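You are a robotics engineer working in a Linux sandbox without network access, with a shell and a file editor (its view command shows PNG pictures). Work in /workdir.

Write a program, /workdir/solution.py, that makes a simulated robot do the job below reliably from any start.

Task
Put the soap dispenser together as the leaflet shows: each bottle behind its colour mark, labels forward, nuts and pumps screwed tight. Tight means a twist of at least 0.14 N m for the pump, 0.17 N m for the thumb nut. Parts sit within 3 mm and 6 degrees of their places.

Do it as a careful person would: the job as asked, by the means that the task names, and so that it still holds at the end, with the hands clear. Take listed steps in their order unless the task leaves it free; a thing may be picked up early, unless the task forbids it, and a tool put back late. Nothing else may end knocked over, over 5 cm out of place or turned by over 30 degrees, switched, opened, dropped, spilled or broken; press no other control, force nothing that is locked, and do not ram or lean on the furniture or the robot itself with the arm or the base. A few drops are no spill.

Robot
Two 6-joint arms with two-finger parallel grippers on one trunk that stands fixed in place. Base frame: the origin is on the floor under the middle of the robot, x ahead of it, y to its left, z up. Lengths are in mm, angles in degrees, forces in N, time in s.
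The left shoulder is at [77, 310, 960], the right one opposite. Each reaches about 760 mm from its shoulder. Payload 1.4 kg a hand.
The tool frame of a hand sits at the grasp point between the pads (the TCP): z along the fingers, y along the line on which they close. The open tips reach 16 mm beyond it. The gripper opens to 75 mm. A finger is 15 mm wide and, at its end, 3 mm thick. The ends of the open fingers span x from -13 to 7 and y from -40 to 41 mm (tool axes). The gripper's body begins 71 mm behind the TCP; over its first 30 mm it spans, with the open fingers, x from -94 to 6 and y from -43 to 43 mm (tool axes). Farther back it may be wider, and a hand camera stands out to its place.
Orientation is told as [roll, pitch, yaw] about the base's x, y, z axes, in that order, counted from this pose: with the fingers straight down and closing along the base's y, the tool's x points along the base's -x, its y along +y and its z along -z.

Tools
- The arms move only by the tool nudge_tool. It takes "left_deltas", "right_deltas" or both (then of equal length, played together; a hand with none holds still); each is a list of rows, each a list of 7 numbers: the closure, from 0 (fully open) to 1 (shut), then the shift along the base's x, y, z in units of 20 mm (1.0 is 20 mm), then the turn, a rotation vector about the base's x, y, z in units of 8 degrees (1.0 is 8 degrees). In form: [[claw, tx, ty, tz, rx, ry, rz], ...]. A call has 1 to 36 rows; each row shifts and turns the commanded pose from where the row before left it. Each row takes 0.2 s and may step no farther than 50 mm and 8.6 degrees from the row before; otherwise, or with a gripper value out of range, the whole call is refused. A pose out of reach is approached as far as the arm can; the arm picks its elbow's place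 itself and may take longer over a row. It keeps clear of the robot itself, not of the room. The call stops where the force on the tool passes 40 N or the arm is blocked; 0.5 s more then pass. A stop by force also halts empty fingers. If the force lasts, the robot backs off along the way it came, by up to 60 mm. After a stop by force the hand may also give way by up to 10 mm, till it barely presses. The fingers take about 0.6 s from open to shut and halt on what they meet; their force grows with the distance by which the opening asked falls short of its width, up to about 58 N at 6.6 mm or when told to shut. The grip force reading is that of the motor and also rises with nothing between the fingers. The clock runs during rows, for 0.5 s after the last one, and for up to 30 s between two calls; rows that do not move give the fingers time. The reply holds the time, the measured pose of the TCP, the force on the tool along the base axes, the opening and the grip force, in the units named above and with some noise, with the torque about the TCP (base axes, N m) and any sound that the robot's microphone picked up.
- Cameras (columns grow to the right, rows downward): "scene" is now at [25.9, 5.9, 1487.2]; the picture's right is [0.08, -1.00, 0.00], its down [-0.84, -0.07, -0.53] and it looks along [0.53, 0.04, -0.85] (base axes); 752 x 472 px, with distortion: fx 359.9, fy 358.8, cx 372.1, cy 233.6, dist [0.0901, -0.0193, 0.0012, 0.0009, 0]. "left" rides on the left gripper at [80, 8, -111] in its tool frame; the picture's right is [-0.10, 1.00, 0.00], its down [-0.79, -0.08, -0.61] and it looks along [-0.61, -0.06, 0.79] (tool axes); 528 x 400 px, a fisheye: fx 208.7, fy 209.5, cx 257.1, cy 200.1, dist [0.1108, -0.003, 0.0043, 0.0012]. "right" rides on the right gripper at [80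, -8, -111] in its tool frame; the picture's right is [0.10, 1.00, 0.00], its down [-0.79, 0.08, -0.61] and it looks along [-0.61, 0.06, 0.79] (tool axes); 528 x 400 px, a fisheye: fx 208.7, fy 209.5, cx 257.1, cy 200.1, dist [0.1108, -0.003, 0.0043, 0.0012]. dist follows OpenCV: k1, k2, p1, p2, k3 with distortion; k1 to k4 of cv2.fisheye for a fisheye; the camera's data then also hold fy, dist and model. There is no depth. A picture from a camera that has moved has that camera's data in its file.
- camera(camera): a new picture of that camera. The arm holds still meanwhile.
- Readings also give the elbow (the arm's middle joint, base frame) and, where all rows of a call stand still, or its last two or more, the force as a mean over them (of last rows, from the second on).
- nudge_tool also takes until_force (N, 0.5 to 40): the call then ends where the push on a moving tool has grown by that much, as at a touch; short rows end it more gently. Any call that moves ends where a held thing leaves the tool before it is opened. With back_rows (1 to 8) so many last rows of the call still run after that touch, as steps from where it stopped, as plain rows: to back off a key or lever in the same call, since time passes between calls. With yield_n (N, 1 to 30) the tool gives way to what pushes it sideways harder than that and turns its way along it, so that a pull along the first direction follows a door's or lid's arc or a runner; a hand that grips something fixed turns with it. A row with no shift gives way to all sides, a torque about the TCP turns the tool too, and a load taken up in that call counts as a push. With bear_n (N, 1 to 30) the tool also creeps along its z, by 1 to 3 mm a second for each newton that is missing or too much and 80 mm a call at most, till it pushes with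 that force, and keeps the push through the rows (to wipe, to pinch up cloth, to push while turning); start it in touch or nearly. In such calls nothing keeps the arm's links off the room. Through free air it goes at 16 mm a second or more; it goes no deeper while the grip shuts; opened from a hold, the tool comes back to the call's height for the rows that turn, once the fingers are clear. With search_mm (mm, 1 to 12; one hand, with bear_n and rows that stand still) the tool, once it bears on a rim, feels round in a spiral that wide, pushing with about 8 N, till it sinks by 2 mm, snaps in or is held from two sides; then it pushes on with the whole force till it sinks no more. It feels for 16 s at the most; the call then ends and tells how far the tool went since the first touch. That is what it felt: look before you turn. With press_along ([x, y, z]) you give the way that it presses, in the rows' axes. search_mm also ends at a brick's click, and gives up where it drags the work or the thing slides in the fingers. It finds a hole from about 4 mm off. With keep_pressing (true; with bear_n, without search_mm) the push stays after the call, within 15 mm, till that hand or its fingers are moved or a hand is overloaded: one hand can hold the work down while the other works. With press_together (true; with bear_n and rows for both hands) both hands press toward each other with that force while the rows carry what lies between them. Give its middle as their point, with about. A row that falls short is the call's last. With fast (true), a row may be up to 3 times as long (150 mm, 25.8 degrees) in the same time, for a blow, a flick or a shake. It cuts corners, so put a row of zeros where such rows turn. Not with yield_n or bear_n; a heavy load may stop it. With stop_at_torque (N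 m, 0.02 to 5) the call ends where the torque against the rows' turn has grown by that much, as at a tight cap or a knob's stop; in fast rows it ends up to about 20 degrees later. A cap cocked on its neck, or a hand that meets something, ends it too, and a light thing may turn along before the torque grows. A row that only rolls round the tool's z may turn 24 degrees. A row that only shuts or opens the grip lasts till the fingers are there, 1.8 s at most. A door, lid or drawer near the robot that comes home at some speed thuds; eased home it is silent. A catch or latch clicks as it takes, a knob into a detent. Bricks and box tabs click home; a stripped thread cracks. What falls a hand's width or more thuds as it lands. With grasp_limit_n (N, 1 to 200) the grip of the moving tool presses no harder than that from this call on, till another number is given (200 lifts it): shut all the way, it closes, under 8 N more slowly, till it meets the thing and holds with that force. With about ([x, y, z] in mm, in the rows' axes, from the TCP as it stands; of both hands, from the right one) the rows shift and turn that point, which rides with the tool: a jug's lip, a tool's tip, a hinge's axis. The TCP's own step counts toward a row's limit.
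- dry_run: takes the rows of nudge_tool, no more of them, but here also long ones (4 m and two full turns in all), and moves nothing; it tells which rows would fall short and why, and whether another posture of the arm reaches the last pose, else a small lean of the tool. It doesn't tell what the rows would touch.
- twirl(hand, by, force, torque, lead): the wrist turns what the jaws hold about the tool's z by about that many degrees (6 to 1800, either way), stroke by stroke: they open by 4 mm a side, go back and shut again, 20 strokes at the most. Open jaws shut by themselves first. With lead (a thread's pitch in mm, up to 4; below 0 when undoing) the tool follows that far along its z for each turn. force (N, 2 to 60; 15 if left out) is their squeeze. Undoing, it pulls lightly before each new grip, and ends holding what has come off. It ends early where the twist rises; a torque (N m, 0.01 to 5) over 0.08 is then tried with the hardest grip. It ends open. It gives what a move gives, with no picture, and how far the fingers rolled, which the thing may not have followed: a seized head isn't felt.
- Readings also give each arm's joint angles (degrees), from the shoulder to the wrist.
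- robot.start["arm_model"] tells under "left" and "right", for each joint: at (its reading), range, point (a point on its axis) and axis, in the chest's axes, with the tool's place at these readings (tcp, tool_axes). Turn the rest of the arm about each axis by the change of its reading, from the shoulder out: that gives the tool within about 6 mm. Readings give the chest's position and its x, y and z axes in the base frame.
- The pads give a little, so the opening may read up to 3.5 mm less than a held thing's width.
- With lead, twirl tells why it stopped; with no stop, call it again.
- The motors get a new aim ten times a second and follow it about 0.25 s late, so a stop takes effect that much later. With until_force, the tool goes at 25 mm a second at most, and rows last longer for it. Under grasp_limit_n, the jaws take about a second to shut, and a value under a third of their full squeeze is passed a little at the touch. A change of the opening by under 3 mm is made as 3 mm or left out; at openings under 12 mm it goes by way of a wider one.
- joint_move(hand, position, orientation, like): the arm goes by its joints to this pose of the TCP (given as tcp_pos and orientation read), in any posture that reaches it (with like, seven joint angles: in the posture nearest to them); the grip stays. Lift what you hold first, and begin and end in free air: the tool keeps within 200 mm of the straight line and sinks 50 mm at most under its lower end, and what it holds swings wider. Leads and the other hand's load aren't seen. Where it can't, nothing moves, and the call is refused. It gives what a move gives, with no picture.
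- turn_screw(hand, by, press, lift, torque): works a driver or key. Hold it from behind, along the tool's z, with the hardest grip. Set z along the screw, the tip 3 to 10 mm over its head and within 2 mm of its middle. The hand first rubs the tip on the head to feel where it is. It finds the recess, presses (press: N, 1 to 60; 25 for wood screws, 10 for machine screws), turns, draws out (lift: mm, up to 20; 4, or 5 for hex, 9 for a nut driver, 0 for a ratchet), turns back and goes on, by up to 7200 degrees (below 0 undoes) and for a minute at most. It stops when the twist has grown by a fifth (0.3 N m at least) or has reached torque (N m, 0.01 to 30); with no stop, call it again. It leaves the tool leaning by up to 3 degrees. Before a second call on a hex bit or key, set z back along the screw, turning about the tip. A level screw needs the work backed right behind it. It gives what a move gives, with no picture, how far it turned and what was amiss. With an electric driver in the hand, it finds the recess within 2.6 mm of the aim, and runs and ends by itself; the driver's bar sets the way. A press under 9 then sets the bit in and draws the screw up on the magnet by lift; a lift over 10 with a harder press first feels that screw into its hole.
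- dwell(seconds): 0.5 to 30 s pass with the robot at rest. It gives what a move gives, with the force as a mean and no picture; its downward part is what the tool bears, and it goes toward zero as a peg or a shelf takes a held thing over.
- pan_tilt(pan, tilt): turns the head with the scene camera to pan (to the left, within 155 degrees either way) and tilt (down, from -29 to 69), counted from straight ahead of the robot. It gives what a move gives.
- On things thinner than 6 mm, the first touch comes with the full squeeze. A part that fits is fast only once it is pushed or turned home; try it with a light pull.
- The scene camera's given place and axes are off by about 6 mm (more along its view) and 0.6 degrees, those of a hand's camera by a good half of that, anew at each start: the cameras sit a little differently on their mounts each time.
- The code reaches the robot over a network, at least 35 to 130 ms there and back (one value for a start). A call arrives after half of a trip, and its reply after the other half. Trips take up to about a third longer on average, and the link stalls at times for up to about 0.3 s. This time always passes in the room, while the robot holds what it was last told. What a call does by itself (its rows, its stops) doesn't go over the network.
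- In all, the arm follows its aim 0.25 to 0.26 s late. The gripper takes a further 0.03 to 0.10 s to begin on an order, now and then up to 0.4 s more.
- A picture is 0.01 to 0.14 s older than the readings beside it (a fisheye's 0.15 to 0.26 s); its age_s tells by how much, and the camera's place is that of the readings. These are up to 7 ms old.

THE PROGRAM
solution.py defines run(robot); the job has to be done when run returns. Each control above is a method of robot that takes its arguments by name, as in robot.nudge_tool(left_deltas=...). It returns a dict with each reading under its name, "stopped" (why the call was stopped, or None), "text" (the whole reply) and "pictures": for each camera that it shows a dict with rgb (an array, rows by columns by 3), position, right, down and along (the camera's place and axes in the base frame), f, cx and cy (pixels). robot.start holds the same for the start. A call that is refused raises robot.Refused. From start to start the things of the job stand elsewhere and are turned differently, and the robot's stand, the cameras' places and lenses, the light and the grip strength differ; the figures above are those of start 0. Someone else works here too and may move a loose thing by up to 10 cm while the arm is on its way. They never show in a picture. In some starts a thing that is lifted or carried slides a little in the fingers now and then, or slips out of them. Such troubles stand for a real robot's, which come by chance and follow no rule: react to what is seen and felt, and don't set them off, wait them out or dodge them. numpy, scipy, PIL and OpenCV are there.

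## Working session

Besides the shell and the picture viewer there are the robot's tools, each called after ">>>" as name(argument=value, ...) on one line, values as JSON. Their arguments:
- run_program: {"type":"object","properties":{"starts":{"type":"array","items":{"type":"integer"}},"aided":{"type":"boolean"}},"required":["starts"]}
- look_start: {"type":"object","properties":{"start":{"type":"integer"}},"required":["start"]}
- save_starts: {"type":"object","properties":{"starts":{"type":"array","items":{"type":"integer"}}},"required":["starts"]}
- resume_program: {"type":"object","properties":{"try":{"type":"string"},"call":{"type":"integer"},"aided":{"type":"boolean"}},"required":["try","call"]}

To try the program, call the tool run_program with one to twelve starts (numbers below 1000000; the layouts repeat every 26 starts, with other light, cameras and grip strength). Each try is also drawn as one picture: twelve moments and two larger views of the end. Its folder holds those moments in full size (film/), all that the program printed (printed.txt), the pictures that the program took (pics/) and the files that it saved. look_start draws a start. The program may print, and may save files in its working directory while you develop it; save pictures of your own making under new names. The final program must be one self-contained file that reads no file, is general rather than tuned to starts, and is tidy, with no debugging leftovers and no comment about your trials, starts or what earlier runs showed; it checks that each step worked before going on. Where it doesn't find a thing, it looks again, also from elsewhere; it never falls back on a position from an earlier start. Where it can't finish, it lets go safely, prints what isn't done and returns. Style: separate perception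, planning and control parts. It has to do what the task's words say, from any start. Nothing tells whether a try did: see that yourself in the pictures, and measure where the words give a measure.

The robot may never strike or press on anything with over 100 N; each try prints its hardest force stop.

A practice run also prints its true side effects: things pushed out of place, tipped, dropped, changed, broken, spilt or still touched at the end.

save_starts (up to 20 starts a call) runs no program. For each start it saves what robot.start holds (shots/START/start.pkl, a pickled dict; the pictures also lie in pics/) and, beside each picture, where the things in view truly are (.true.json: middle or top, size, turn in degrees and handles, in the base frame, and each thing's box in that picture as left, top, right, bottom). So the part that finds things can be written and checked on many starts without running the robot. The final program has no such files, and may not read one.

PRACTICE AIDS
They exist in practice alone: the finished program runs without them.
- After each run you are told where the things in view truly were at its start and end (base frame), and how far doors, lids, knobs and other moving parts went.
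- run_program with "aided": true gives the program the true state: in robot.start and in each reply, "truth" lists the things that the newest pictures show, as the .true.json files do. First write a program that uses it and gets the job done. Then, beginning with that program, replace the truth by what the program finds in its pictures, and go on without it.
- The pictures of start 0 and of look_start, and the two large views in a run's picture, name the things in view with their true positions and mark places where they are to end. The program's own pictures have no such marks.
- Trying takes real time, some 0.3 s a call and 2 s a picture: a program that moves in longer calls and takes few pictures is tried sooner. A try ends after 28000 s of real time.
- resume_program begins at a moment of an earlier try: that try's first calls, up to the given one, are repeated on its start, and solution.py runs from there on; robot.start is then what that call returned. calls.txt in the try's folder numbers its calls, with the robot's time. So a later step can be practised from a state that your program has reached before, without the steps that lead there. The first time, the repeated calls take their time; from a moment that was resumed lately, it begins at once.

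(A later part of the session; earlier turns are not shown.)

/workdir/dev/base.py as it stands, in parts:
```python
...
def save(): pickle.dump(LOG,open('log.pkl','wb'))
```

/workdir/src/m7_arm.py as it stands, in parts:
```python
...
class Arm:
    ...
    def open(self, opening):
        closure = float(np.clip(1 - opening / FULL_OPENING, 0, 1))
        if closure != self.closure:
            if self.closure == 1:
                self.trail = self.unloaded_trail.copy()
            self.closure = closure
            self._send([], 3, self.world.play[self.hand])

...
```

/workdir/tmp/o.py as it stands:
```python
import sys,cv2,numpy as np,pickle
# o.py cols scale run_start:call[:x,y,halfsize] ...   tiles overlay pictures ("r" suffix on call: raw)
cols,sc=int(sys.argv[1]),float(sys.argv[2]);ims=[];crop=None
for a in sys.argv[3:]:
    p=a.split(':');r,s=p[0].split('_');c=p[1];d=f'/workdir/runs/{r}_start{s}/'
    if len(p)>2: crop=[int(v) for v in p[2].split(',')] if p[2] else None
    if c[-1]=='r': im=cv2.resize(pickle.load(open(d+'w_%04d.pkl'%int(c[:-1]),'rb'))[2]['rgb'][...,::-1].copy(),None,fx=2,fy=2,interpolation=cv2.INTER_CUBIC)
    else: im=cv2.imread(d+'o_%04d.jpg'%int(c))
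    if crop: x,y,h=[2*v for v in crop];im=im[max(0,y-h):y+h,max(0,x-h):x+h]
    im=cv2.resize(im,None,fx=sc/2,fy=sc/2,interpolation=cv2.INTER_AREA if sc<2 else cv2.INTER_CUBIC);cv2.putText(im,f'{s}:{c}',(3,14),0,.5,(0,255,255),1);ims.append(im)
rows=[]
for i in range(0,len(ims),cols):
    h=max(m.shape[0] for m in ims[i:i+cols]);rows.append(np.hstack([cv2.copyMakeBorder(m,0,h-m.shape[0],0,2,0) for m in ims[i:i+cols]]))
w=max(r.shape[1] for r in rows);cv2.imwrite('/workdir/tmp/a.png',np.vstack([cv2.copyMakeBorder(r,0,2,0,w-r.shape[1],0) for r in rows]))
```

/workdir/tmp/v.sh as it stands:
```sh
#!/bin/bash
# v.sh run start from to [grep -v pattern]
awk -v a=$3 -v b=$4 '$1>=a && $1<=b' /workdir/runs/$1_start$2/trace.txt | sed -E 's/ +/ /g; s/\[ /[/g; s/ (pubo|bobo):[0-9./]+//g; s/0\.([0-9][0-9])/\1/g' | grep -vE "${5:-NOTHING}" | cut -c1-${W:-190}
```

```bash
cd /workdir; cat src/m6_plan.py; cat tmp/devtools.py
```

```text
# ==================================================================================================
# Planning: grasps, routes, views and the holder's place
# ==================================================================================================

FINGER_SECTIONS = ((16, -6, 2.5), (6, -14, 4), (-4, -23, 5.5), (-14, -32, 7), (-28, -44, 13),
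                   (-44, -60, 20), (-62, -78, 25))        # z, least x and thickness of a finger
GOOD_CLEARANCE = 25.0
CRUISE = 910.0            # at this height an empty hand passes over any part, wherever that has got to
FULL_OPENING = 75.0
JAW_ROOM = 18.0           # how much wider than a part the fingers open for it

# How a kind of part is handled. A grip is a point and a yaw in the part's frame, and a lean to the
# side. The pads bear so far beyond the TCP. The hand lines up so far above the grip, lifts the part
# by so much, and opens so wide to let go.
Kind = namedtuple("Kind", "grips tilts pad width force above lift release")
KINDS = {
    "holder": Kind([((0, ROW - 27, 30), yaw, 0) for yaw in (0, 180)]
                   + [((x, ROW, 30), yaw, 0) for x in (-PITCH / 2, PITCH / 2) for yaw in (90, 270)],
                   range(0, 31, 10), 8, 5.0, 200, 20, 22, 23),
    "bottle": Kind([((0, 0, 105), yaw, 0) for yaw in range(0, 360, 15)], range(0, 41, 8), 6, 21.6, 30, 28, 35, 40),
    "plate": Kind([((0, 0, 2), yaw, 0) for yaw in (0, 180)], range(0, 41, 5), 11, 42.0, 40, 16, 40, 55),
    "nut": Kind([((0, 0, 11.5), yaw, 0) for yaw in range(0, 360, 30)], range(0, 41, 10), 9, 24.0, 40, 18, 40, 42),
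    "pump": Kind([((0, 0, 13), yaw, 0) for yaw in (90, 270, 75, 105, 255, 285)], range(10, 46, 5),
                 10, 29.6, 35, 25, 72, 46),
    "pan": Kind([((0, 0, 12.5), yaw, side) for side in (0, -16, 16) for yaw in (0, 180)], range(-10, 31, 10),
                12, 40.0, 25, 22, 40, 48)}

# A screwed part's pitch, and its height in the holder when tight. It is turned by a grip so far up,
# in steps no larger than the chunk near the end. For the way back the open hand rises by so much.
Thread = namedtuple("Thread", "pitch seat grip pad tilts chunk rise")
THREADS = {"nut": Thread(1.0, POST_TOP + PLATE[2], 11.5, 9, (0, 10, 20), 18, 0),
           "pump": Thread(3.3, 109.7, 15, 12, (10, 15, 20), 13, 38)}

Way = namedtuple("Way", "seat poses cost")    # where a part is to end, and the poses that lead there
Plan = namedtuple("Plan", "hand grasp square way")    # the tool in the part's frame before and after the grip shuts
Strokes = namedtuple("Strokes", "hand tilt first last")


def kind_of(name):
    return KINDS[name.split()[-1]]


def hand_points(opening):
    """Points on the fingers, the gripper's body and the camera, in the tool frame."""
    fingers = [(x, side * (opening / 2 + out), z) for z, least, thick in FINGER_SECTIONS for side in (-1, 1)
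               for x in np.linspace(least, 8, 2 + (8 - least) // 14)
               for out in (0, np.interp(x, (least, -6), (min(thick, 3 - z / 6), thick)) if least < -6 else thick)]
    return np.vstack([fingers, grid(np.linspace(-94, 6, 9), np.linspace(-45, 45, 7), [-71, -86, -101, -140]),
                      grid([30, 45, 60, 75, 90, 104], [-28, -14, 0, 14, 28], [-92, -135])])


def part_points(shape):
    return shape.rows[::1 + len(shape.rows) // 80, :3]


def clearance(points, solids):
    """The least distance of these points from the table and the things on it."""
    least = points[:, 2].min() - TABLE
    for shape, pose in solids:
        local = carry(inverse(pose), points)
        low, high = shape.rows[:, :3].min(0) - GOOD_CLEARANCE, shape.rows[:, :3].max(0) + GOOD_CLEARANCE
        local = local[((local > low) & (local < high)).all(1)]
        if len(local):
            least = min(least, shape.gap(local).min())
    return least


def comfort(world, hand, tools, points, solids):
    """How well an arm can take these tool poses: 0 at best, minus infinity if out of reach or blocked."""
    room = 15.0
    for tool in tools:
        room = min(room, joint_room(world.motor_joints(hand, tool)))
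        if room < 2:
            return -np.inf
    at_tips = points[:, 2] > -20
    body, tips = (clearance(np.vstack([carry(tool, some) for tool in tools]), solids)
                  for some in (points[~at_tips], points[at_tips]))
    if body < 1 or tips < -6:
        return -np.inf
    return room - 15 + min(body - 15, 0) + min(tips - 3, 0)


def grasp_pose(point, yaw, tilt, pad):
    """The tool pose that has its pads, so far beyond the TCP, on this point.

    The fingers close along y turned by the yaw. They tilt about that line, so the pads stay upright.
    """
    return upright(*point, yaw) @ turned(y=-tilt) @ DOWN @ moved(z=-pad)


def choose_grasp(world, name, ways):
    """The hand, the grasp and the way that suit both the place where a part is and where it is to go."""
    kind, pose, solids, others = kind_of(name), world.pose(name), world.solids(), world.solids(name)
    taking, leaving = hand_points(kind.width + JAW_ROOM), hand_points(kind.release)
    ways = [way for way in ways if name == "holder"
            or clearance(carry(way.poses[0], part_points(world.shapes[name])), others) > 6]
    takes = []
    for hand in SIDE:
        for point, yaw, side in kind.grips:
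            for tilt in kind.tilts:
                square = grasp_pose(point, yaw, tilt, kind.pad)
                grasp = about(point, turned(x=side)) @ square
                tools = [moved(z=z) @ pose @ grasp for z in (max(kind.lift, kind.above + 15), 0)]
                rating = comfort(world, hand, tools, taking, solids) - 0.15 * abs(tilt) - abs(side)
                takes.append((rating, hand, grasp, square))
    best, plan = -np.inf, None
    for rating, hand, grasp, square in sorted(takes, key=lambda take: -take[0]):
        for way in ways:
            if rating - way.cost > best + 1:
                total = rating - way.cost + comfort(world, hand, [T @ square for T in way.poses], leaving, others)
                if total > best:
                    best, plan = total, Plan(hand, grasp, square, way)
    if plan is None:
        raise Trouble(f"no hand can take the {name} to its place")
    return plan


def choose_strokes(world, name):
    """The hand, tilt and range of yaws that give the longest strokes round a screwed part."""
    thread, others = THREADS[name.split()[-1]], world.solids(name)
    middle, points = world.pose(name)[:3, 3], hand_points(kind_of(name).release)
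    heights = (middle[2] + thread.grip + max(thread.rise, 20), TABLE + thread.seat + thread.grip)
    best, strokes = 0.0, None
    for hand in SIDE:
        for tilt in thread.tilts:
            run = []
            for yaw in bearing(hand, middle) + np.arange(-130, 131, 5):
                tools = [grasp_pose((*middle[:2], z), yaw, tilt, thread.pad) for z in heights]
                run = run + [yaw] if comfort(world, hand, tools, points, others) > -22 else []
                if run and run[-1] - run[0] - 1.5 * tilt > best:
                    best, strokes = run[-1] - run[0] - 1.5 * tilt, Strokes(hand, tilt, run[-1], run[0])
    if strokes is None:
        raise Trouble(f"no hand can turn the {name}")
    return strokes


def to_polar(hand, pose):
    """A tool pose as radius, bearing and height about the shoulder, and yaw against that bearing, pitch and roll."""
    (roll, pitch, yaw), way = orientation(pose), bearing(hand, pose[:3, 3])
    return np.array([length(pose[:2, 3] - shoulder(hand)[:2]), way, pose[2, 3], wrap(yaw - way), pitch, roll])


def from_polar(hand, polar):
    radius, way, z, yaw, pitch, roll = polar
    return (upright(*shoulder(hand)[:2], z, way) @ upright(radius, 0, 0, yaw)
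            @ turned(y=pitch) @ turned(x=roll) @ DOWN)


def polar_line(a, b, step):
    span = max(length(np.r_[b[0] - a[0], (b[1] - a[1]) * 7, b[2] - a[2]]), 4 * abs(b[3:] - a[3:]).max())
    return [a + (b - a) * share for share in eased(1 + int(span / step))]


def parking_pose(hand):
    return from_polar(hand, (290, 62 * SIDE[hand], 985, 0, -12, 0))


def plan_route(world, hand, goal):
    """Tool poses, one for each row, that lead up from where the hand is, across, and down to the goal."""
    held, points = world.held(hand), hand_points(world.openings[hand])
    if held:
        points = np.vstack([points, carry(world.pose(held, hand), part_points(world.shapes[held]))])
    solids = world.solids(held)
    ends = [to_polar(hand, world.pose(hand)), to_polar(hand, goal)]
    needed = min(1.5, joint_room(world.joints[hand]) - 1)

    def reachable(polar):
        return joint_room(world.motor_joints(hand, from_polar(hand, polar))) > needed

    def raised(polar, z):
        while polar[2] + 1 < z and reachable(polar + min(10, z - polar[2]) * np.eye(6)[2]):
            polar = polar + min(10, z - polar[2]) * np.eye(6)[2]
        return polar

    def rate(stops):
        line = stops[:1] + [polar for a, b in zip(stops, stops[1:]) for polar in polar_line(a, b, 14)]
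        if not all(map(reachable, line[1:-1])):
            return -np.inf
        return clearance(np.vstack([carry(from_polar(hand, polar), points) for polar in line]), solids)

    lowest = max(ends[0][2], ends[1][2])
    levels = [(z, raised(ends[0], z), raised(ends[1], z)) for z in lowest + np.arange(0, max(20, 1030 - lowest), 20)]
    enough = min(GOOD_CLEARANCE, *(rate([end]) for end in levels[-1][1:])) - 2
    if length(goal[:2, 3] - world.pose(hand)[:2, 3]) > 50:
        levels.sort(key=lambda level: max(0, CRUISE - level[0]))

    def choices():
        for _, a, b in levels:
            yield [a, b]
        chance = np.random.default_rng(0)
        for _ in range(600):
            z, a, b = levels[chance.integers(len(levels))]
            middle = a + (b - a) * chance.uniform(0, 1, 6)
            middle += chance.uniform((-110, -15, 0, 0, -15, -15), (30, 15, 0, 0, 15, 15))
            middle[2] = z
            yield [a, middle, b]

    best, stops = -np.inf, None
    for count, choice in enumerate(choices()):
        rating = rate(choice)
        if rating > best + 1:
            best, stops = rating, choice
        if best > max(enough - count / 25, min(3, enough)):
            break
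    if best < min(3, enough):
        raise Trouble(f"there is no clear way for the {hand} arm")
    stops = [ends[0], *stops, ends[1]]
    return [from_polar(hand, polar) for a, b in zip(stops, stops[1:]) if abs(a - b).max() > 0.01
            for polar in polar_line(a, b, 22)]


def viewing_pose(hand, point, tilt, spin):
    """A tool pose at this point, with the fingers tilted away from the shoulder and spun about their length."""
    return upright(*point, bearing(hand, point)) @ turned(y=-tilt) @ turned(z=spin) @ DOWN


def choose_view(watch, hand, place, worth):
    """The tool pose near a place whose view is worth most. It stays on the near side of the farthest part."""
    world = watch.world
    farthest = max(pose[0, 3] for _, pose in world.solids())
    points = grid(place[0] + np.arange(-160, 81, 60), place[1] + np.arange(-140, 141, 70), [880, 940])
    tools = [viewing_pose(hand, point, tilt, spin) for point in points[points[:, 0] < farthest]
             for tilt in (0, 20) for spin in (0, -50, 50, -100, 100)]
    tools = [tool for tool in tools if joint_room(joints_at(hand, tool)) > 10]
    worths = np.array([worth(watch.imagine(hand, tool)) for tool in tools])
    for i in np.argsort(-worths, kind="stable"):
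        if worths[i] > 0 and clearance(carry(tools[i], hand_points(FULL_OPENING)), world.solids()) > 22:
            return tools[i]
    return None


def spots(places, points):
    """Where points of the holder would lie for each of many places (x, y, yaw)."""
    cos, sin = np.cos(places[:, 2:] * DEGREE), np.sin(places[:, 2:] * DEGREE)
    x, y = np.transpose(points)
    return np.stack([places[:, :1] + cos * x - sin * y, places[:, 1:2] + sin * x + cos * y], -1)


def reach_margin(places):
    """By how much each place of the holder is within reach of both arms.

    The left arm has to turn upright over the necks and studs. The right arm has to reach them with
    its hand tilted, and it holds the plate best where that points at its shoulder.
    """
    row = spots(places, grid([-POST, -PITCH, 0, PITCH, POST], [ROW]))
    rays = row - shoulder("right")[:2]
    left, right = length(row - shoulder("left")[:2]), length(rays)
    askew = abs(wrap(np.arctan2(rays[:, 2, 1], rays[:, 2, 0]) / DEGREE - places[:, 2], 180))
    return np.min([560 - right[:, 1:4].max(1), 590 - right.max(1), 595 - askew - right[:, 2],
                   450 - left[:, 1:4].max(1), 490 - left.max(1), left.min(1) - 220], 0)


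def choose_holder_place(world):
    """The nearest pose of the holder that both arms reach well, on the free table between the boards."""
    pose = world.pose("holder")
    here = np.array([*pose[:2, 3], heading(pose)])
    rim = np.vstack([grid(np.linspace(-1, 1, 9), [-1, 1]), grid([-1, 1], [-0.5, 0, 0.5])]) * BASE[:2]
    others = [name for name in world.shapes if name != "holder" and world.parent(name) is None]

    def gaps(places):
        points = np.pad(spots(places, rim).reshape(-1, 2), ((0, 0), (0, 1)))
        each = [world.shapes[name].gap(carry(inverse(world.pose(name)), points) * (1, 1, 0) + (0, 0, 4))
                for name in others]
        return np.min(each, 0).reshape(len(places), -1).min(1)

    corners = [carry(world.pose(name), grid([-1, 1], [-1, 1], [0]) * BOARD)[:, :2] for name in others
               if name.endswith("board")]
    hull = cv2.convexHull(np.vstack(corners + [spots(here[None], rim)[0]]).astype(np.float32))[:, 0]
    sides = np.roll(hull, -1, 0) - hull
    inward = sides[:, ::-1] * (-1, 1) / length(sides)[:, None]
    places = here + grid(np.arange(-200, 101, 10), np.arange(-140, 141, 10), np.arange(-90, 91, 6))
    effort = length(places[:, :2] - here[:2]) + 2 * abs(places[:, 2] - here[2])
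    ratings = np.minimum(reach_margin(places), 15) - 0.03 * effort
    ratings[(spots(places, rim) @ inward.T - (hull * inward).sum(1)).min((1, 2)) < -15] = -np.inf
    tight = min(8, gaps(here[None])[0] - 2)
    for some in np.array_split(places[np.argsort(-ratings)[:np.isfinite(ratings).sum()]], 200):
        free = gaps(some) > 12
        for share in (0.2, 0.4, 0.6, 0.8):
            free &= gaps(here + (some - here) * share) > tight
        if free.any():
            x, y, yaw = some[free.argmax()]
            return upright(x, y, TABLE, yaw)
    return pose




import pickle,time,base64,zlib,traceback,functools
np.set_printoptions(suppress=True,linewidth=200,precision=2)
TR=open('trace.txt','w');JOB=[None];SPY=[None]
def fmt(x): return str(np.round(x,2)) if isinstance(x,(float,np.floating)) else str(np.round(x,1)) if isinstance(x,np.ndarray) else str(x)
def note(*a):
    s=SPY[0];TR.write('%4d %5.0f '%(s.n,s.t)+' '.join(map(fmt,a))+'\n');TR.flush()
def rel(W,a,b):
    T=W.pose(a,b);return np.r_[T[:3,3],turn_vector(T)].round(1)
TNAMES={'dispenser holder':'holder','lock plate':'plate','thumb nut':'nut','drip pan':'pan','pump':'pump','bottle board':'bottle board','pump board':'pump board','shampoo refill bottle':'orange bottle','conditioner refill bottle':'white bottle','body wash refill bottle':'green bottle'}
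CENTRE={'holder':(0,0,58),'plate':(0,0,2),'nut':(0,0,7.5),'pan':(0,0,8.5),'pump':(0,-5.5,-7.7),'bottle':(0,0,57),'board':(0,0,4)}
def true_of(W,name):
    tr=SPY[0].truth
    if not tr or name not in W.nodes: return None
    k=name if name in TNAMES.values() else name.split()[-1]
    c=carry(W.pose(name),CENTRE[name.split()[-1]])
    ts=[t for t in tr if TNAMES.get(t['name'])==k]
    return min(ts,key=lambda t:length(np.array(t['centre'])-c)) if ts else None
def true_rel(W,name):
    """true centre in the true holder's frame, yaw, tilt, and the estimate's error in that frame"""
    t,h=true_of(W,name),true_of(W,'holder')
    if t is None: return ''
    H=upright(*h['centre'][:2],740,h['yaw']) if h and name!='holder' else frame()
    E=W.pose(name,'holder') if h and name!='holder' else W.pose(name)
    c=carry(inverse(H),t['centre']);y=wrap(t['yaw']-heading(H));e=carry(E,CENTRE[name.split()[-1]])-c
    return 'T(%.1f %.1f %.0f y%.0f t%s) err(%.1f %.1f %.1f y%.0f l%.0f)'%(*c,y,t['tilt'],*e,wrap(heading(E)-y,W.shapes[name].period) if name in W.shapes else 0,lean(E))
class Spy:
    def __init__(s,r): s._r=r;s.n=0;s.t=r.start['time_s'];s.start=r.start;s.Refused=r.Refused;s.truth=r.start.get('truth');s.last=None;s.log=[];s.pics=0
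    def __getattr__(s,k):
        f=getattr(s._r,k)
        def g(**kw):
            out=f(**kw);s.n+=1;s.last=out;s.t=out.get('time_s',s.t)
            if out.get('truth'): s.truth=out['truth']
            if out.get('stopped'): note('STOP',k,out['stopped'])
            if k=='joint_move': note('JOINTMOVE')
            snd=[l for l in out.get('text','').split('\n') if 'sound' in l.lower() or 'thud' in l.lower() or 'click' in l.lower()]
            if snd: note('SOUND',snd)
            s.log.append((s.n,k,kw,{a:b for a,b in out.items() if a not in('pictures','text','arm_model')}))
            return out
        return g
def pack_world(W):
    W=W.copy();W.nodes={k:tuple(v) for k,v in W.nodes.items()};W.shapes=list(W.shapes);return W.__dict__
def unpack_world(d):
    W=World.__new__(World);W.__dict__=d;W.nodes={k:Node(*v) for k,v in W.nodes.items()};W.shapes={k:THINGS[k][0] for k in W.shapes};return W
def checkpoint(J,tag):
    A={h:{k:v for k,v in a.__dict__.items() if k not in('robot','world')} for h,a in J.hands.arms.items()}
    for a in A.values(): a['reply']={k:v for k,v in a['reply'].items() if k not in('pictures','truth','arm_model')}
    rest=lambda o,skip:{k:v for k,v in o.__dict__.items() if k not in skip}
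    pickle.dump((pack_world(J.world),A,rest(J,('robot','world','watch','hands')),rest(J.watch,('robot','world','blanks')),rest(J.hands,('world','watch','arms')),FIRST[0],SPY[0].n),open('ck_%04d.pkl'%SPY[0].n,'wb'))
FIRST=[None]
def restore(robot,blob):
    Wd,A,j,w,h,first,n=pickle.loads(zlib.decompress(base64.b64decode(blob)));robot.start=first;robot.n=n;J=Job(robot);W=unpack_world(Wd);J.world.__dict__=W.__dict__
    J.__dict__.update(j);J.watch.__dict__.update(w);J.hands.__dict__.update(h)
    for k,d in A.items(): J.hands.arms[k].__dict__.update(d)
    return J
def draw(world,view,sc=2):
    O=[view.outline(world.shapes[n],world.pose(n),world.solids(n)) for n in world.shapes];uv=np.vstack([o.pixels for o in O]+[np.zeros((0,2))])
    im=(255*np.clip(view.light/view.middle*.3,0,1)**(1/2.2)*(.6+.4*view.free[...,None])).astype(np.uint8)
    im=cv2.resize(np.ascontiguousarray(im[...,::-1]),None,fx=sc,fy=sc,interpolation=cv2.INTER_CUBIC)
    for u,v in uv: cv2.circle(im,(int(((u+.5)*sc-.5)*16),int(((v+.5)*sc-.5)*16)),11,(255,0,255),-1,cv2.LINE_AA,4)
    return im
def hook(cls,name,before=None,after=None):
    f=getattr(cls,name)
    @functools.wraps(f)
    def g(self,*a,**k):
        if before: before(self,*a)
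        try: out=f(self,*a,**k)
        except Trouble as e:
            if not getattr(e,'noted',0): note('TROUBLE in',name,e);e.noted=1
            raise
        if after: after(self,out,*a)
        return out
    setattr(cls,name,g)
LAST={}
def short(n): return n if ' ' not in n else n[:2]+n.split()[-1][:2]
hook(World,'observe',after=lambda W,m,view,*a:LAST.__setitem__('m',m) if W is JOB[0].world and not a else None)
_pic=Watch.picture
def picture(self,camera):
    out=self.robot.camera(camera=camera);pickle.dump((pack_world(self.world),camera,out['pictures'][camera],out.get('truth')),open('w_%04d.pkl'%SPY[0].n,'wb'))
    return self.world.view(out['pictures'][camera],camera)
Watch.picture=picture
def after_learn(w,out,view):
    W=w.world;cv2.imwrite('o_%04d.jpg'%SPY[0].n,draw(W,view),[1,80])
    note('  see',view.camera[0],' '.join('%s%s:%.2f/%.2f/%.2f'%('!' if n in out[1] else '',short(n),*m) for n,m in LAST.get('m',{}).items() if m.share>.1))
    n=LAST.get('focus')
    if n in W.shapes: note('     ',n,'on',W.parent(n),true_rel(W,n),'grip %s'%rel(W,n,W.parent(n)) if W.parent(n) in SIDE else '',w.labels.get(n,''))
hook(Watch,'learn',after=after_learn)
hook(Watch,'search',after=lambda w,out,view,n,*a:note('search',n,out,true_rel(w.world,n) if out else ''))
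hook(Watch,'see')
def at_step(J,what,method,*a):
    LAST['focus']=a[0] if a else {'fit_plate':'plate','fit_pan':'pan'}.get(method.__name__,'holder');checkpoint(J,what);note('==',what)
    pickle.dump(SPY[0].log,open('log.pkl','wb'))
def after_step(J,ok,what,*a):
    n=LAST['focus'];note('== done' if ok else '== FAILED',what,true_rel(J.world,n),'| holder',true_rel(J.world,'holder'))
hook(Job,'attempt',at_step,after_step)
def brief(a): return [x for x in a if isinstance(x,(str,int,float))]
for _n in 'park travel line_up grip take bring let_go drag feed leave_on_thread lift put_back set_down clear shut_on'.split():
    hook(Hands,_n,before=(lambda _n:lambda s,*a:note(_n,*brief(a)) if _n!='park' else None)(_n),after=(lambda s,o,h,*a:note('  opening',s.arms[h].opening)) if _n=='shut_on' else None)
hook(Screwing,'_stroke',after=lambda s,o:note('  stroke',s.hand,'to',s.yaw-s.last,'of',s.first-s.last,'twists',np.round(o,2).tolist(),'free',float(np.median(s.free_twists)),'h',s.height))
for _n in ('point','tighten'): hook(Screwing,_n,before=(lambda _n:lambda s,*a:note(_n,s.name,s.hand,s.tilt))(_n))
hook(Arm,'settle',after=lambda s,o,pose:note('  settle miss',(s.pose[:3,3]-pose[:3,3]),turn_vector(s.pose@inverse(pose))))
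hook(Arm,'slide',after=lambda s,o,a,pose,*r:note('  slide miss',(s.pose[:3,3]-pose[:3,3]),turn_vector(s.pose@inverse(pose)),'F',np.array(s.reply[s.hand+'_force'])))
for _n in 'fit_bottle fit_plate fit_nut fit_pump fit_pan check stand_holder get_acquainted inspect'.split(): hook(Job,_n)
_cg=choose_grasp
def choose_grasp(W,n,ways):
    p=_cg(W,n,ways);note('plan',n,p.hand,'tilt',lean(p.grasp),'cost',p.way.cost);return p
BLOB=None;FROM=0;UNTIL=99
def run(robot):
    robot=SPY[0]=Spy(robot);FIRST[0]={k:v for k,v in robot.start.items() if k not in('arm_model','truth')}
    J=JOB[0]=restore(robot,BLOB) if BLOB else Job(robot);FIRST[0]={k:v for k,v in robot.start.items() if k not in('arm_model','truth')}
    steps=J.steps;J.steps=lambda:steps()[FROM:UNTIL]
    global checkpoint
    _ck=checkpoint
    def checkpoint(J,t):
        s=J.__dict__.pop('steps');_ck(J,t);J.steps=s
    try: J.run()
    except Exception: note(traceback.format_exc());raise
    finally: pickle.dump(robot.log,open('log.pkl','wb'))
    if robot.truth:
        for n in J.world.shapes: note('END',n,true_rel(J.world,n))
```

```bash
cd /workdir; grep -n "==" runs/026_start32/trace.txt; W=170 tmp/v.sh 026 32 0 9999 "settle miss" | tail -80
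```

```text
1:   0     0 == find the parts
30:  13    75 == done find the parts T(444.0 137.0 798 y175 t0) err(-4.7 2.0 0.0 y0 l0) | holder T(444.0 137.0 798 y175 t0) err(-4.7 2.0 0.0 y0 l0)
31:  13    75 == stand the holder within reach
52:  28   105 == done stand the holder within reach T(377.0 119.0 798 y174 t0) err(-5.9 1.7 0.0 y0 l0) | holder T(377.0 119.0 798 y174 t0) err(-5.9 1.7 0.0 y0 l0)
53:  28   105 == put the drip pan in
115:  77   223 == FAILED put the drip pan in T(-0.6 -32.2 23 y0 t6) err(2.8 -0.3 -1.3 y1 l6) | holder T(377.0 119.0 798 y174 t0) err(-5.3 1.6 0.0 y0 l0)
 21 93 slide miss [-0.3 2.3 -19.9] [0.2 0.2 0.2] F [-1.3 1.2 -10.6]
 22 97 slide miss [9.9 3.6 -19.2] [0.2 -0.5 -2.8] F [9.9 -1.9 -9.6]
 23 98 slide miss [11.4 5.4 -18.9] [0.6 -0.4 -3.3] F [9.2 -1.2 -8.7]
 24 100 slide miss [0.4 -0.1 2.4] [0.4 -0.5 -0.1] F [-1.4 0.6 4.4]
 24 100 let_go left holder
 28 105 see l holder:77/97/75
 28 105 holder on None T(377.0 119.0 798 y174 t0) err(-5.9 1.7 0.0 y0 l0) 
 28 105 == done stand the holder within reach T(377.0 119.0 798 y174 t0) err(-5.9 1.7 0.0 y0 l0) | holder T(377.0 119.0 798 y174 t0) err(-5.9 1.7 0.0 y0 l0)
 28 105 == put the drip pan in
 28 105 plan pan left tilt 0.0 cost 0.0
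 28 105 take pan
 28 105 grip pan
 29 107 travel left
 32 118 see l pan:81/1.00/80 grbo:74/26/72 whbo:75/1.00/72
 32 118 pan on None T(114.8 -288.6 17 y97 t0) err(-2.8 0.9 0.5 y0 l0) 
 32 118 line_up left left 1.8 pan
 34 122 see l pan:80/1.00/79 grbo:69/22/65 whbo:73/65/73
 34 122 pan on None T(114.8 -288.6 17 y97 t0) err(-2.7 0.8 0.5 y0 l0) 
 35 124 slide miss [-0.9 0.3 0.3] [0.3 0.2 -0.1] F [0.4 -1. 1.7]
 35 124 shut_on left pan 25
 36 126 opening 39.1
 36 126 lift left pan
 40 130 see l pan:82/68/81 grbo:71/26/69 whbo:76/1.00/74
 40 130 pan on left T(114.0 -290.7 59 y98 t0) err(-2.4 1.2 1.5 y-1 l1) grip [0.4 -0. 23.6 -0. -178.9 -1.1] 
 40 130 bring left pan
 40 130 travel left
 42 138 see l holder:80/54/77 plate:80/1.00/79 pan:83/69/82 fipu:71/42/69 sepu:80/34/76 thpu:86/12/86 orbo:79/24/76 grbo:80/1.00/78 finu:67/1.00/64 senu:62/1.00/58
 42 138 pan on left T(3.6 -52.9 75 y0 t16) err(-0.1 -0.3 0.4 y-1 l16) grip [0.3 0.1 24.3 0.1 -179.5 -1.3] 
 43 142 slide miss [2.9 2.6 1.1] [0.2 -0.2 0.4] F [-0.2 1.3 1.4]
 43 142 line_up left pan 1.8 pan holder
 45 144 see l holder:81/53/80 plate:79/1.00/78 pan:72/69/67 fipu:85/13/85 orbo:75/13/68 grbo:73/38/69 finu:68/1.00/65 senu:58/1.00/53
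 45 144 pan on left T(3.6 -33.8 41 y0 t16) err(-0.2 -0.3 2.9 y-1 l16) grip [0.6 0.1 22.5 -0.1 -178.2 -0.6] 
 47 148 see l holder:80/53/79 plate:78/1.00/76 pan:82/69/80 fipu:84/14/84 orbo:74/12/65 grbo:75/35/73 finu:69/1.00/67 senu:61/1.00/57
 47 148 pan on left T(5.5 -33.6 39 y0 t16) err(-0.1 -0.8 1.6 y-1 l16) grip [0.4 0.1 23.2 -0.1 -178.8 -0.5] 
 48 152 slide miss [0.3 -0.2 5.7] [-0.3 -0.2 -0.1] F [1. 1.2 7.2]
 49 154 slide miss [-9. -0.9 6.8] [-0.4 2. -0.1] F [-7. 0.4 3.4]
 50 156 slide miss [-6.5 0.4 8.6] [-0.8 1.8 -0. ] F [2.8 0.9 3.7]
 51 158 slide miss [-5.4 -10.7 9.3] [-2.6 1.3 0. ] F [3.1 -2.8 3.1]
 52 158 see l holder:80/50/78 plate:74/1.00/73 pan:81/71/80 fipu:74/28/71 sepu:78/15/78 grbo:76/24/72 finu:68/1.00/66 senu:64/1.00/61
 52 158 pan on left T(-0.6 -32.2 26 y0 t19) err(-0.2 0.1 -1.1 y0 l19) grip [-0.1 0.3 26.4 -0.3 179.4 0.8] 
 52 158 let_go left pan holder
 56 164 see l holder:79/68/77 plate:77/1.00/76 pan:80/1.00/79 fipu:66/69/61 sepu:81/42/81 thpu:86/15/86 orbo:78/14/72 grbo:76/58/75 finu:68/1.00/66 senu:59/1.00/54
 56 164 pan on holder T(-0.6 -32.2 23 y0 t6) err(2.3 0.6 -2.4 y1 l6) 
 56 164 travel left
 59 174 see l holder:80/72/77 plate:87/64/87 pan:66/1.00/64 fipu:60/32/55 sepu:61/33/58 thpu:70/47/64 senu:77/84/72
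 59 174 pan on holder T(-0.6 -32.2 23 y0 t6) err(2.9 0.2 -1.4 y1 l6) 
 59 174 TROUBLE in fit_pan it does not lie in its rim
 59 174 clear
 63 186 see s holder:72/97/71 plate:87/1.00/87 pan:77/78/76 fipu:71/96/65 sepu:67/96/64 thpu:67/96/63 orbo:73/1.00/68 grbo:73/1.00/68 whbo:70/1.00/65 finu:77/1.00/75 senu
 63 186 pan on holder T(-0.6 -32.2 23 y0 t6) err(2.8 0.2 -1.2 y1 l6) 
 63 186 see s holder:73/97/71 plate:87/1.00/87 pan:77/79/77 fipu:71/96/65 sepu:67/96/64 thpu:67/96/63 orbo:73/1.00/68 grbo:73/1.00/68 whbo:70/1.00/65 finu:77/1.00/75 senu
 63 186 pan on holder T(-0.6 -32.2 23 y0 t6) err(2.8 0.2 -1.1 y1 l6) 
 63 186 plan pan left tilt 0.0 cost 0.0
 63 186 take pan
 63 186 grip pan
 64 189 travel left
 67 198 see l holder:79/69/78 plate:82/91/81 pan:79/1.00/78 orbo:79/27/76 grbo:80/96/79 whbo:82/12/82 finu:71/1.00/69 senu:60/1.00/53
 67 198 pan on holder T(-0.6 -32.2 23 y0 t6) err(2.8 -0.4 -1.2 y1 l6) 
 67 198 line_up left left 1.8 pan
 69 201 see l holder:79/63/77 plate:81/89/80 pan:76/1.00/74 orbo:78/24/75 grbo:78/59/77 finu:70/1.00/68 senu:59/1.00/52
 69 201 pan on holder T(-0.6 -32.2 23 y0 t6) err(2.8 -0.3 -1.3 y1 l6) 
 71 205 JOINTMOVE
 71 205 slide miss [-0.2 -0.8 14.2] [-0.4 -0. -0.6] F [-0.9 2.5 10.9]
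 71 205 shut_on left pan 25
 72 208 TROUBLE in shut_on the fingers did not close on the pan
 72 208 clear
 77 223 == FAILED put the drip pan in T(-0.6 -32.2 23 y0 t6) err(2.8 -0.3 -1.3 y1 l6) | holder T(377.0 119.0 798 y174 t0) err(-5.3 1.6 0.0 y0 l0)
 77 223 END holder T(377.0 119.0 798 y174 t0) err(-5.3 1.6 0.0 y0 l0)
 77 223 END pump board 
 77 223 END bottle board T(18.4 -232.4 4 y95 t0) err(-1.4 0.3 -0.0 y-1 l0)
 77 223 END plate T(-4.7 188.5 23 y-169 t0) err(-0.2 -0.1 0.0 y-1 l0)
 77 223 END pan T(-0.6 -32.2 23 y0 t6) err(2.8 -0.3 -1.3 y1 l6)
 77 223 END first pump T(-172.7 294.6 73 y101 t0) err(0.6 0.4 0.3 y2 l0)
 77 223 END second pump T(-160.4 225.5 73 y101 t0) err(0.9 0.5 0.3 y-1 l0)
 77 223 END third pump T(-147.3 157.5 73 y101 t0) err(0.5 -0.3 0.3 y-2 l0)
 77 223 END orange bottle T(-91.0 -186.5 66 y95 t0) err(-0.5 0.7 0.0 y-1 l0)
 77 223 END green bottle T(13.6 -177.5 66 y95 t0) err(-0.8 -0.0 0.0 y-0 l0)
 77 223 END white bottle T(-37.6 -292.5 66 y95 t0) err(-1.2 0.6 0.0 y-0 l0)
 77 223 END first nut T(0.1 314.7 16 y24 t0) err(0.2 -0.9 0.5 y-0 l0)
 77 223 END second nut T(-41.0 294.3 16 y101 t0) err(0.5 -0.9 0.5 y-0 l0)
```

```bash
cd /workdir; python3 tmp/o.py 2 1.0 026_32:52 026_32:56 026_32:59 026_32:69; ls runs/026_start32/pics | head -50 | tr '\n' ' '
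```

```text
000_left.json 000_left.png 000_right.json 000_right.png 000_scene.json 000_scene.png 006_scene.json 006_scene.png 009_right.json 009_right.png 012_right.json 012_right.png 017_left.json 017_left.png 020_left.json 020_left.png 024_left.json 024_left.png 026_left.json 026_left.png 039_left.json 039_left.png 044_left.json 044_left.png 047_left.json 047_left.png 054_left.json 054_left.png 057_left.json 057_left.png 060_left.json 060_left.png 063_left.json 063_left.png 069_left.json 069_left.png 073_left.json 073_left.png 077_left.json 077_left.png 082_scene.json 082_scene.png 087_left.json 087_left.png 089_left.json 089_left.png 
```

View /workdir/tmp/a.png

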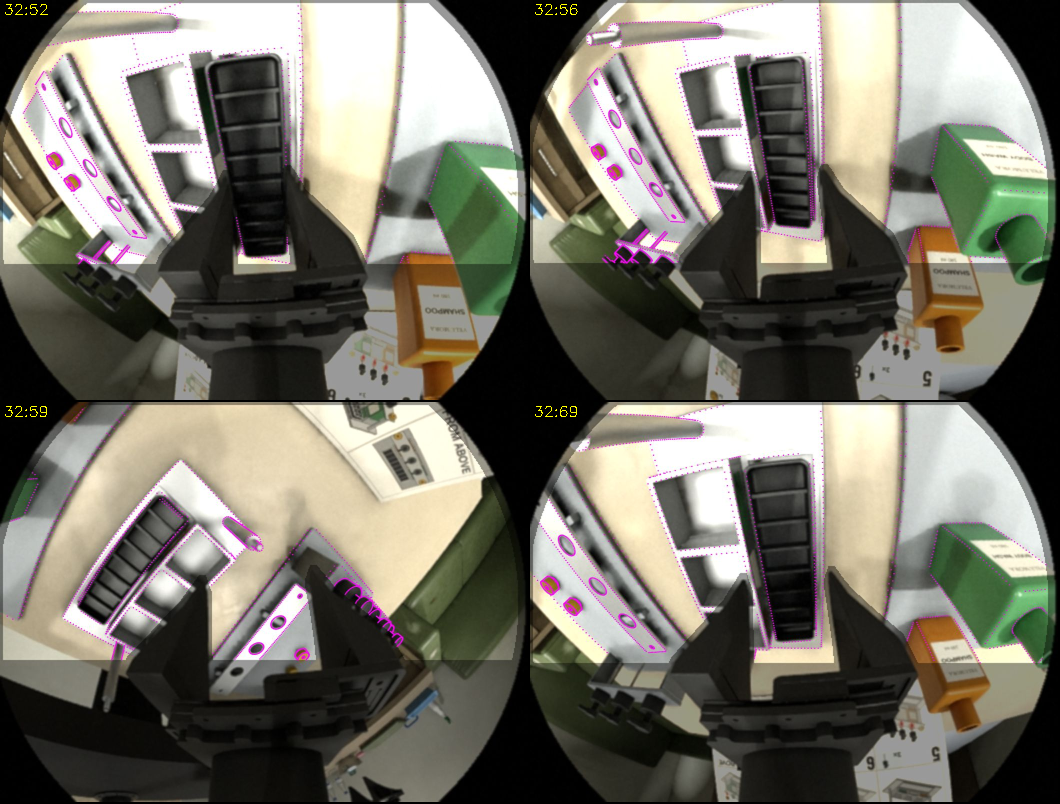

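```bash
cd /workdir; cat tmp/lib.py | head -40; for s in 26 27 31 32 38 39; do echo $s; grep -B7 "let_go .* pan" runs/026_start$s/trace.txt | grep -v "see " | cut -c1-150 | tail -6; grep -A2 "let_go .* pan" runs/026_start$s/trace.txt | tail -1 | cut -c1-120; done
```

```text
import glob,json,pickle,time,sys,os
for _f in sorted(glob.glob('/workdir/src/m*.py')): exec(compile(open(_f).read(),_f,'exec'))
np.set_printoptions(suppress=True,linewidth=200,precision=2)
def truth(s):
    T={}
    for c in ('scene','left','right'):
        for t in json.load(open(f'/workdir/shots/{s%26}/pics/000_{c}.true.json'))['things']: T[(t['name'],tuple(t['centre']))]=t
    return list(T.values())
def true_poses(tr):
    out={};n={'pump':0,'nut':0}
    for t in tr:
        k={'dispenser holder':'holder','lock plate':'plate','thumb nut':'nut','drip pan':'pan','pump':'pump','bottle board':'bottle board','pump board':'pump board','shampoo refill bottle':'orange bottle','conditioner refill bottle':'white bottle','body wash refill bottle':'green bottle'}.get(t['name'])
        if not k: continue
        T=upright(*t['centre'][:2],t['foot_top_z'][0],t['yaw'])
        if k=='pump': T=T@moved(0,5.5,60)
        if k in n: n[k]+=1;k+=f' {n[k]}'
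        out[k]=T
    return out
def shape_of(k):
    return holder_shape() if k=='holder' else board_shape(k[0]=='p') if 'board' in k else bottle_shape(k.split()[0]) if 'bottle' in k else plate_shape() if k=='plate' else pan_shape() if k=='pan' else nut_shape() if 'nut' in k else pump_shape()
def draw(world,view,names=None,sc=2,crop=True,rgb=None,pad=15):
    O=[view.outline(world.shapes[n],world.pose(n),world.solids(n)) for n in names or world.shapes];uv=np.vstack([o.pixels for o in O]);h,w=view.free.shape
    x0,y0,x1,y1=0,0,w,h
    if crop and len(uv): x0,y0=np.maximum(uv.min(0)-pad,0).astype(int);x1,y1=np.minimum(uv.max(0)+pad,[w,h]).astype(int)
    im=(255*np.clip(view.light/view.middle*.3,0,1)**(1/2.2)*(.6+.4*view.free[...,None])).astype(np.uint8)
    im=cv2.resize(np.ascontiguousarray(im[y0:y1,x0:x1,::-1]),None,fx=sc,fy=sc,interpolation=cv2.INTER_CUBIC)
    for u,v in uv: cv2.circle(im,(int(((u-x0+.5)*sc-.5)*16),int(((v-y0+.5)*sc-.5)*16)),11,(255,0,255),-1,cv2.LINE_AA,4)
    return im
def tile(ims,cols,f='/workdir/tmp/a.png',maxw=1600):
    ims=list(ims);rows=[]
    for i in range(0,len(ims),cols):
        h=max(m.shape[0] for m in ims[i:i+cols]);rows.append(np.hstack([cv2.copyMakeBorder(m,0,h-m.shape[0],0,2,0) for m in ims[i:i+cols]]))
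    w=max(r.shape[1] for r in rows);m=np.vstack([cv2.copyMakeBorder(r,0,2,0,w-r.shape[1],0) for r in rows])
    if w>maxw: m=cv2.resize(m,None,fx=maxw/w,fy=maxw/w,interpolation=cv2.INTER_AREA)
    cv2.imwrite(f,m)
def load_world(f):
    W=World.__new__(World);W.__dict__=pickle.load(open(f,'rb')) if isinstance(f,str) else f;W.nodes={k:Node(*v) for k,v in W.nodes.items()};W.shapes={k:shape_of(k) for k in W.shapes};return W
TNAMES={'dispenser holder':'holder','lock plate':'plate','thumb nut':'nut','drip pan':'pan','pump':'pump','bottle board':'bottle board','pump board':'pump board','shampoo refill bottle':'orange bottle','conditioner refill bottle':'white bottle','body wash refill bottle':'green bottle'}
CENTRE={'holder':(0,0,58),'plate':(0,0,2),'nut':(0,0,7.5),'pan':(0,0,8.5),'pump':(0,-5.5,-7.7),'bottle':(0,0,57),'board':(0,0,4)}
def load_w(f):
26
  50   147   slide miss [ 0.1 -1.   4.9] [-0.1 -0.3  0. ] F [-1.1  0.   3.8]
  51   150   slide miss [-0.2  9.   5.1] [ 1.7 -0.   0.2] F [-2.8  5.6  3.2]
  52   151   slide miss [-1.9  6.5  5.8] [1.9 0.  0.1] F [ 1.3 -3.5  1.6]
  53   153   slide miss [7.5 6.3 6.7] [ 1.6 -1.8  0.2] F [3.2 0.1 1. ]
  54   153       pan on left T(1.5 -35.4 27 y179 t19) err(-2.5 -2.2 2.8 y2 l19) grip [  1.4  -0.8  19.5   1.  179.9   1.2] 
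  54   153 let_go left pan holder
  58   159       pan on holder T(1.0 -33.2 20 y-180 t0) err(-2.4 -1.7 2.4 y0 l7)  
27
  46   142   slide miss [-0.8  0.6  4.6] [0.  0.  0.1] F [-1.5 -0.4  5.3]
  47   144   slide miss [-0.   8.9  6.2] [1.6 0.1 0.2] F [-3.   6.1  3.4]
  48   146   slide miss [-1.6  6.3  7.9] [ 2.3 -0.2  0.3] F [ 1.  -3.4  2.3]
  49   148   slide miss [7.6 6.8 8.6] [ 1.7 -1.8 -0.3] F [ 4.9 -2.5  2.5]
  50   148       pan on left T(0.6 -35.7 26 y179 t19) err(0.6 0.7 -0.3 y0 l19) grip [  1.   -0.4  25.8 179.9  -0.8   0.9] 
  50   148 let_go left pan holder
  54   154       pan on holder T(0.2 -33.5 20 y-180 t0) err(0.8 -0.8 2.1 y0 l2)  
31
  50   154   slide miss [-0.9 -1.6  5.8] [-0.2  0.1 -0.2] F [ 1.  -0.1  4.5]
  51   156   slide miss [8.6 3.3 3.9] [-0.2 -0.7  0. ] F [ 5.6 -1.2  0.8]
  52   158   slide miss [6.2 0.2 8.1] [ 0.5 -1.9 -0.1] F [-4.5  3.8  4. ]
  53   160   slide miss [3.7 9.  9. ] [ 1.6 -0.1  0.3] F [-2.6  5.6  3.1]
  54   160       pan on left T(-1.3 -35.1 26 y0 t18) err(-0.2 -0.7 1.3 y1 l18) grip [   0.7   -0.2   22.8   -0.1 -178.8   -0.9] 
  54   160 let_go left pan holder
  58   166       pan on holder T(-1.0 -33.1 20 y0 t0) err(-0.3 -1.6 1.2 y1 l4)  
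32
  48   152   slide miss [ 0.3 -0.2  5.7] [-0.3 -0.2 -0.1] F [1.  1.2 7.2]
  49   154   slide miss [-9.  -0.9  6.8] [-0.4  2.  -0.1] F [-7.   0.4  3.4]
  50   156   slide miss [-6.5  0.4  8.6] [-0.8  1.8 -0. ] F [2.8 0.9 3.7]
  51   158   slide miss [ -5.4 -10.7   9.3] [-2.6  1.3  0. ] F [ 3.1 -2.8  3.1]
  52   158       pan on left T(-0.6 -32.2 26 y0 t19) err(-0.2 0.1 -1.1 y0 l19) grip [ -0.1   0.3  26.4  -0.3 179.4   0.8] 
  52   158 let_go left pan holder
  56   164       pan on holder T(-0.6 -32.2 23 y0 t6) err(2.3 0.6 -2.4 y1 l6)  
38
  52   159   slide miss [ 0.6 -0.2  1.9] [ 0.3 -0.2 -0.2] F [0.2 0.2 2.9]
  53   161   slide miss [7.2 2.1 1.8] [-0.1 -1.5  0.3] F [ 5.2 -0.1  0.7]
  54   163   slide miss [4.9 0.7 4. ] [ 0.3 -1.   0.2] F [-4.   1.1  2.4]
  55   165   slide miss [ 5.  -8.6  4.4] [-1.7 -0.8  0.6] F [ 4.4 -3.4  1.6]
  56   165       pan on left T(1.6 -36.8 26 y0 t17) err(0.1 0.9 -2.0 y0 l18) grip [ -2.1   0.3  29.3  -0.1 168.7   1.1] 
  56   165 let_go left pan holder
  60   171       pan on holder T(1.2 -33.7 20 y0 t0) err(0.1 -0.5 -1.2 y0 l2)  
39
  48   151   slide miss [-2.   0.3  6. ] [0.1 0.1 0.3] F [-0.7  0.4  5.7]
  49   154   slide miss [-7.2  3.2  7. ] [ 1.   0.9 -0.1] F [-6.   4.   2.3]
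  50   155   slide miss [-4.9  2.2  8.6] [0.6 1.7 0. ] F [ 3.2 -3.7  3.5]
  51   157   slide miss [-0.3  8.7  9.3] [ 1.7  0.6 -0. ] F [-2.7  5.5  3.8]
  52   157       pan on left T(1.2 -35.1 26 y-180 t18) err(-0.5 -1.2 1.5 y-0 l18) grip [  -1.5   -0.    26.2   -0.2 -179.2   -1.1] 
  52   157 let_go left pan holder
  56   163       pan on holder T(1.4 -32.9 20 y-180 t0) err(-3.1 -1.6 0.6 y-0 l3)  
```

```bash
cd /workdir; cat tmp/o.py; sed -n 40,80p tmp/lib.py; python3 - <<'E'
from PIL import Image
ims=[Image.open(f'/workdir/runs/026_start32/pics/{n}_left.png') for n in ('073','077','044')]
a=ims[0].crop((170,40,330,250)).resize((560,735),Image.LANCZOS);b=ims[1].crop((60,70,220,240)).resize((560,595),Image.LANCZOS);c=ims[2].crop((170,20,350,260)).resize((540,720),Image.LANCZOS)
m=Image.new('RGB',(1660,735));m.paste(a,(0,0));m.paste(b,(560,0));m.paste(c,(1120,0))
import numpy as np
m=Image.fromarray((255*(np.asarray(m)/255.)**0.7).astype('uint8'));m.save('/workdir/tmp/a.png')
E
```

```text
import sys,cv2,numpy as np,pickle
# o.py cols scale run_start:call[:x,y,halfsize] ...   tiles overlay pictures ("r" suffix on call: raw)
cols,sc=int(sys.argv[1]),float(sys.argv[2]);ims=[];crop=None
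for a in sys.argv[3:]:
    p=a.split(':');r,s=p[0].split('_');c=p[1];d=f'/workdir/runs/{r}_start{s}/'
    if len(p)>2: crop=[int(v) for v in p[2].split(',')] if p[2] else None
    if c[-1]=='r': im=cv2.resize(pickle.load(open(d+'w_%04d.pkl'%int(c[:-1]),'rb'))[2]['rgb'][...,::-1].copy(),None,fx=2,fy=2,interpolation=cv2.INTER_CUBIC)
    else: im=cv2.imread(d+'o_%04d.jpg'%int(c))
    if crop: x,y,h=[2*v for v in crop];im=im[max(0,y-h):y+h,max(0,x-h):x+h]
    im=cv2.resize(im,None,fx=sc/2,fy=sc/2,interpolation=cv2.INTER_AREA if sc<2 else cv2.INTER_CUBIC);cv2.putText(im,f'{s}:{c}',(3,14),0,.5,(0,255,255),1);ims.append(im)
rows=[]
for i in range(0,len(ims),cols):
    h=max(m.shape[0] for m in ims[i:i+cols]);rows.append(np.hstack([cv2.copyMakeBorder(m,0,h-m.shape[0],0,2,0) for m in ims[i:i+cols]]))
w=max(r.shape[1] for r in rows);cv2.imwrite('/workdir/tmp/a.png',np.vstack([cv2.copyMakeBorder(r,0,2,0,w-r.shape[1],0) for r in rows]))
def load_w(f):
    Wd,cam,pic,tr=pickle.load(open(f,'rb'));W=World.__new__(World);W.__dict__=Wd;W.nodes={k:Node(*v) for k,v in W.nodes.items()};W.shapes={k:THINGS[k][0] for k in W.shapes};return W,cam,pic,tr
def true_of(W,name,tr):
    k=name if name in TNAMES.values() else name.split()[-1];c=carry(W.pose(name),CENTRE[name.split()[-1]])
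    ts=[t for t in tr or [] if TNAMES.get(t['name'])==k]
    if not ts: return None,None
    t=min(ts,key=lambda t:length(np.array(t['centre'])-c));return t,c-t['centre']
```

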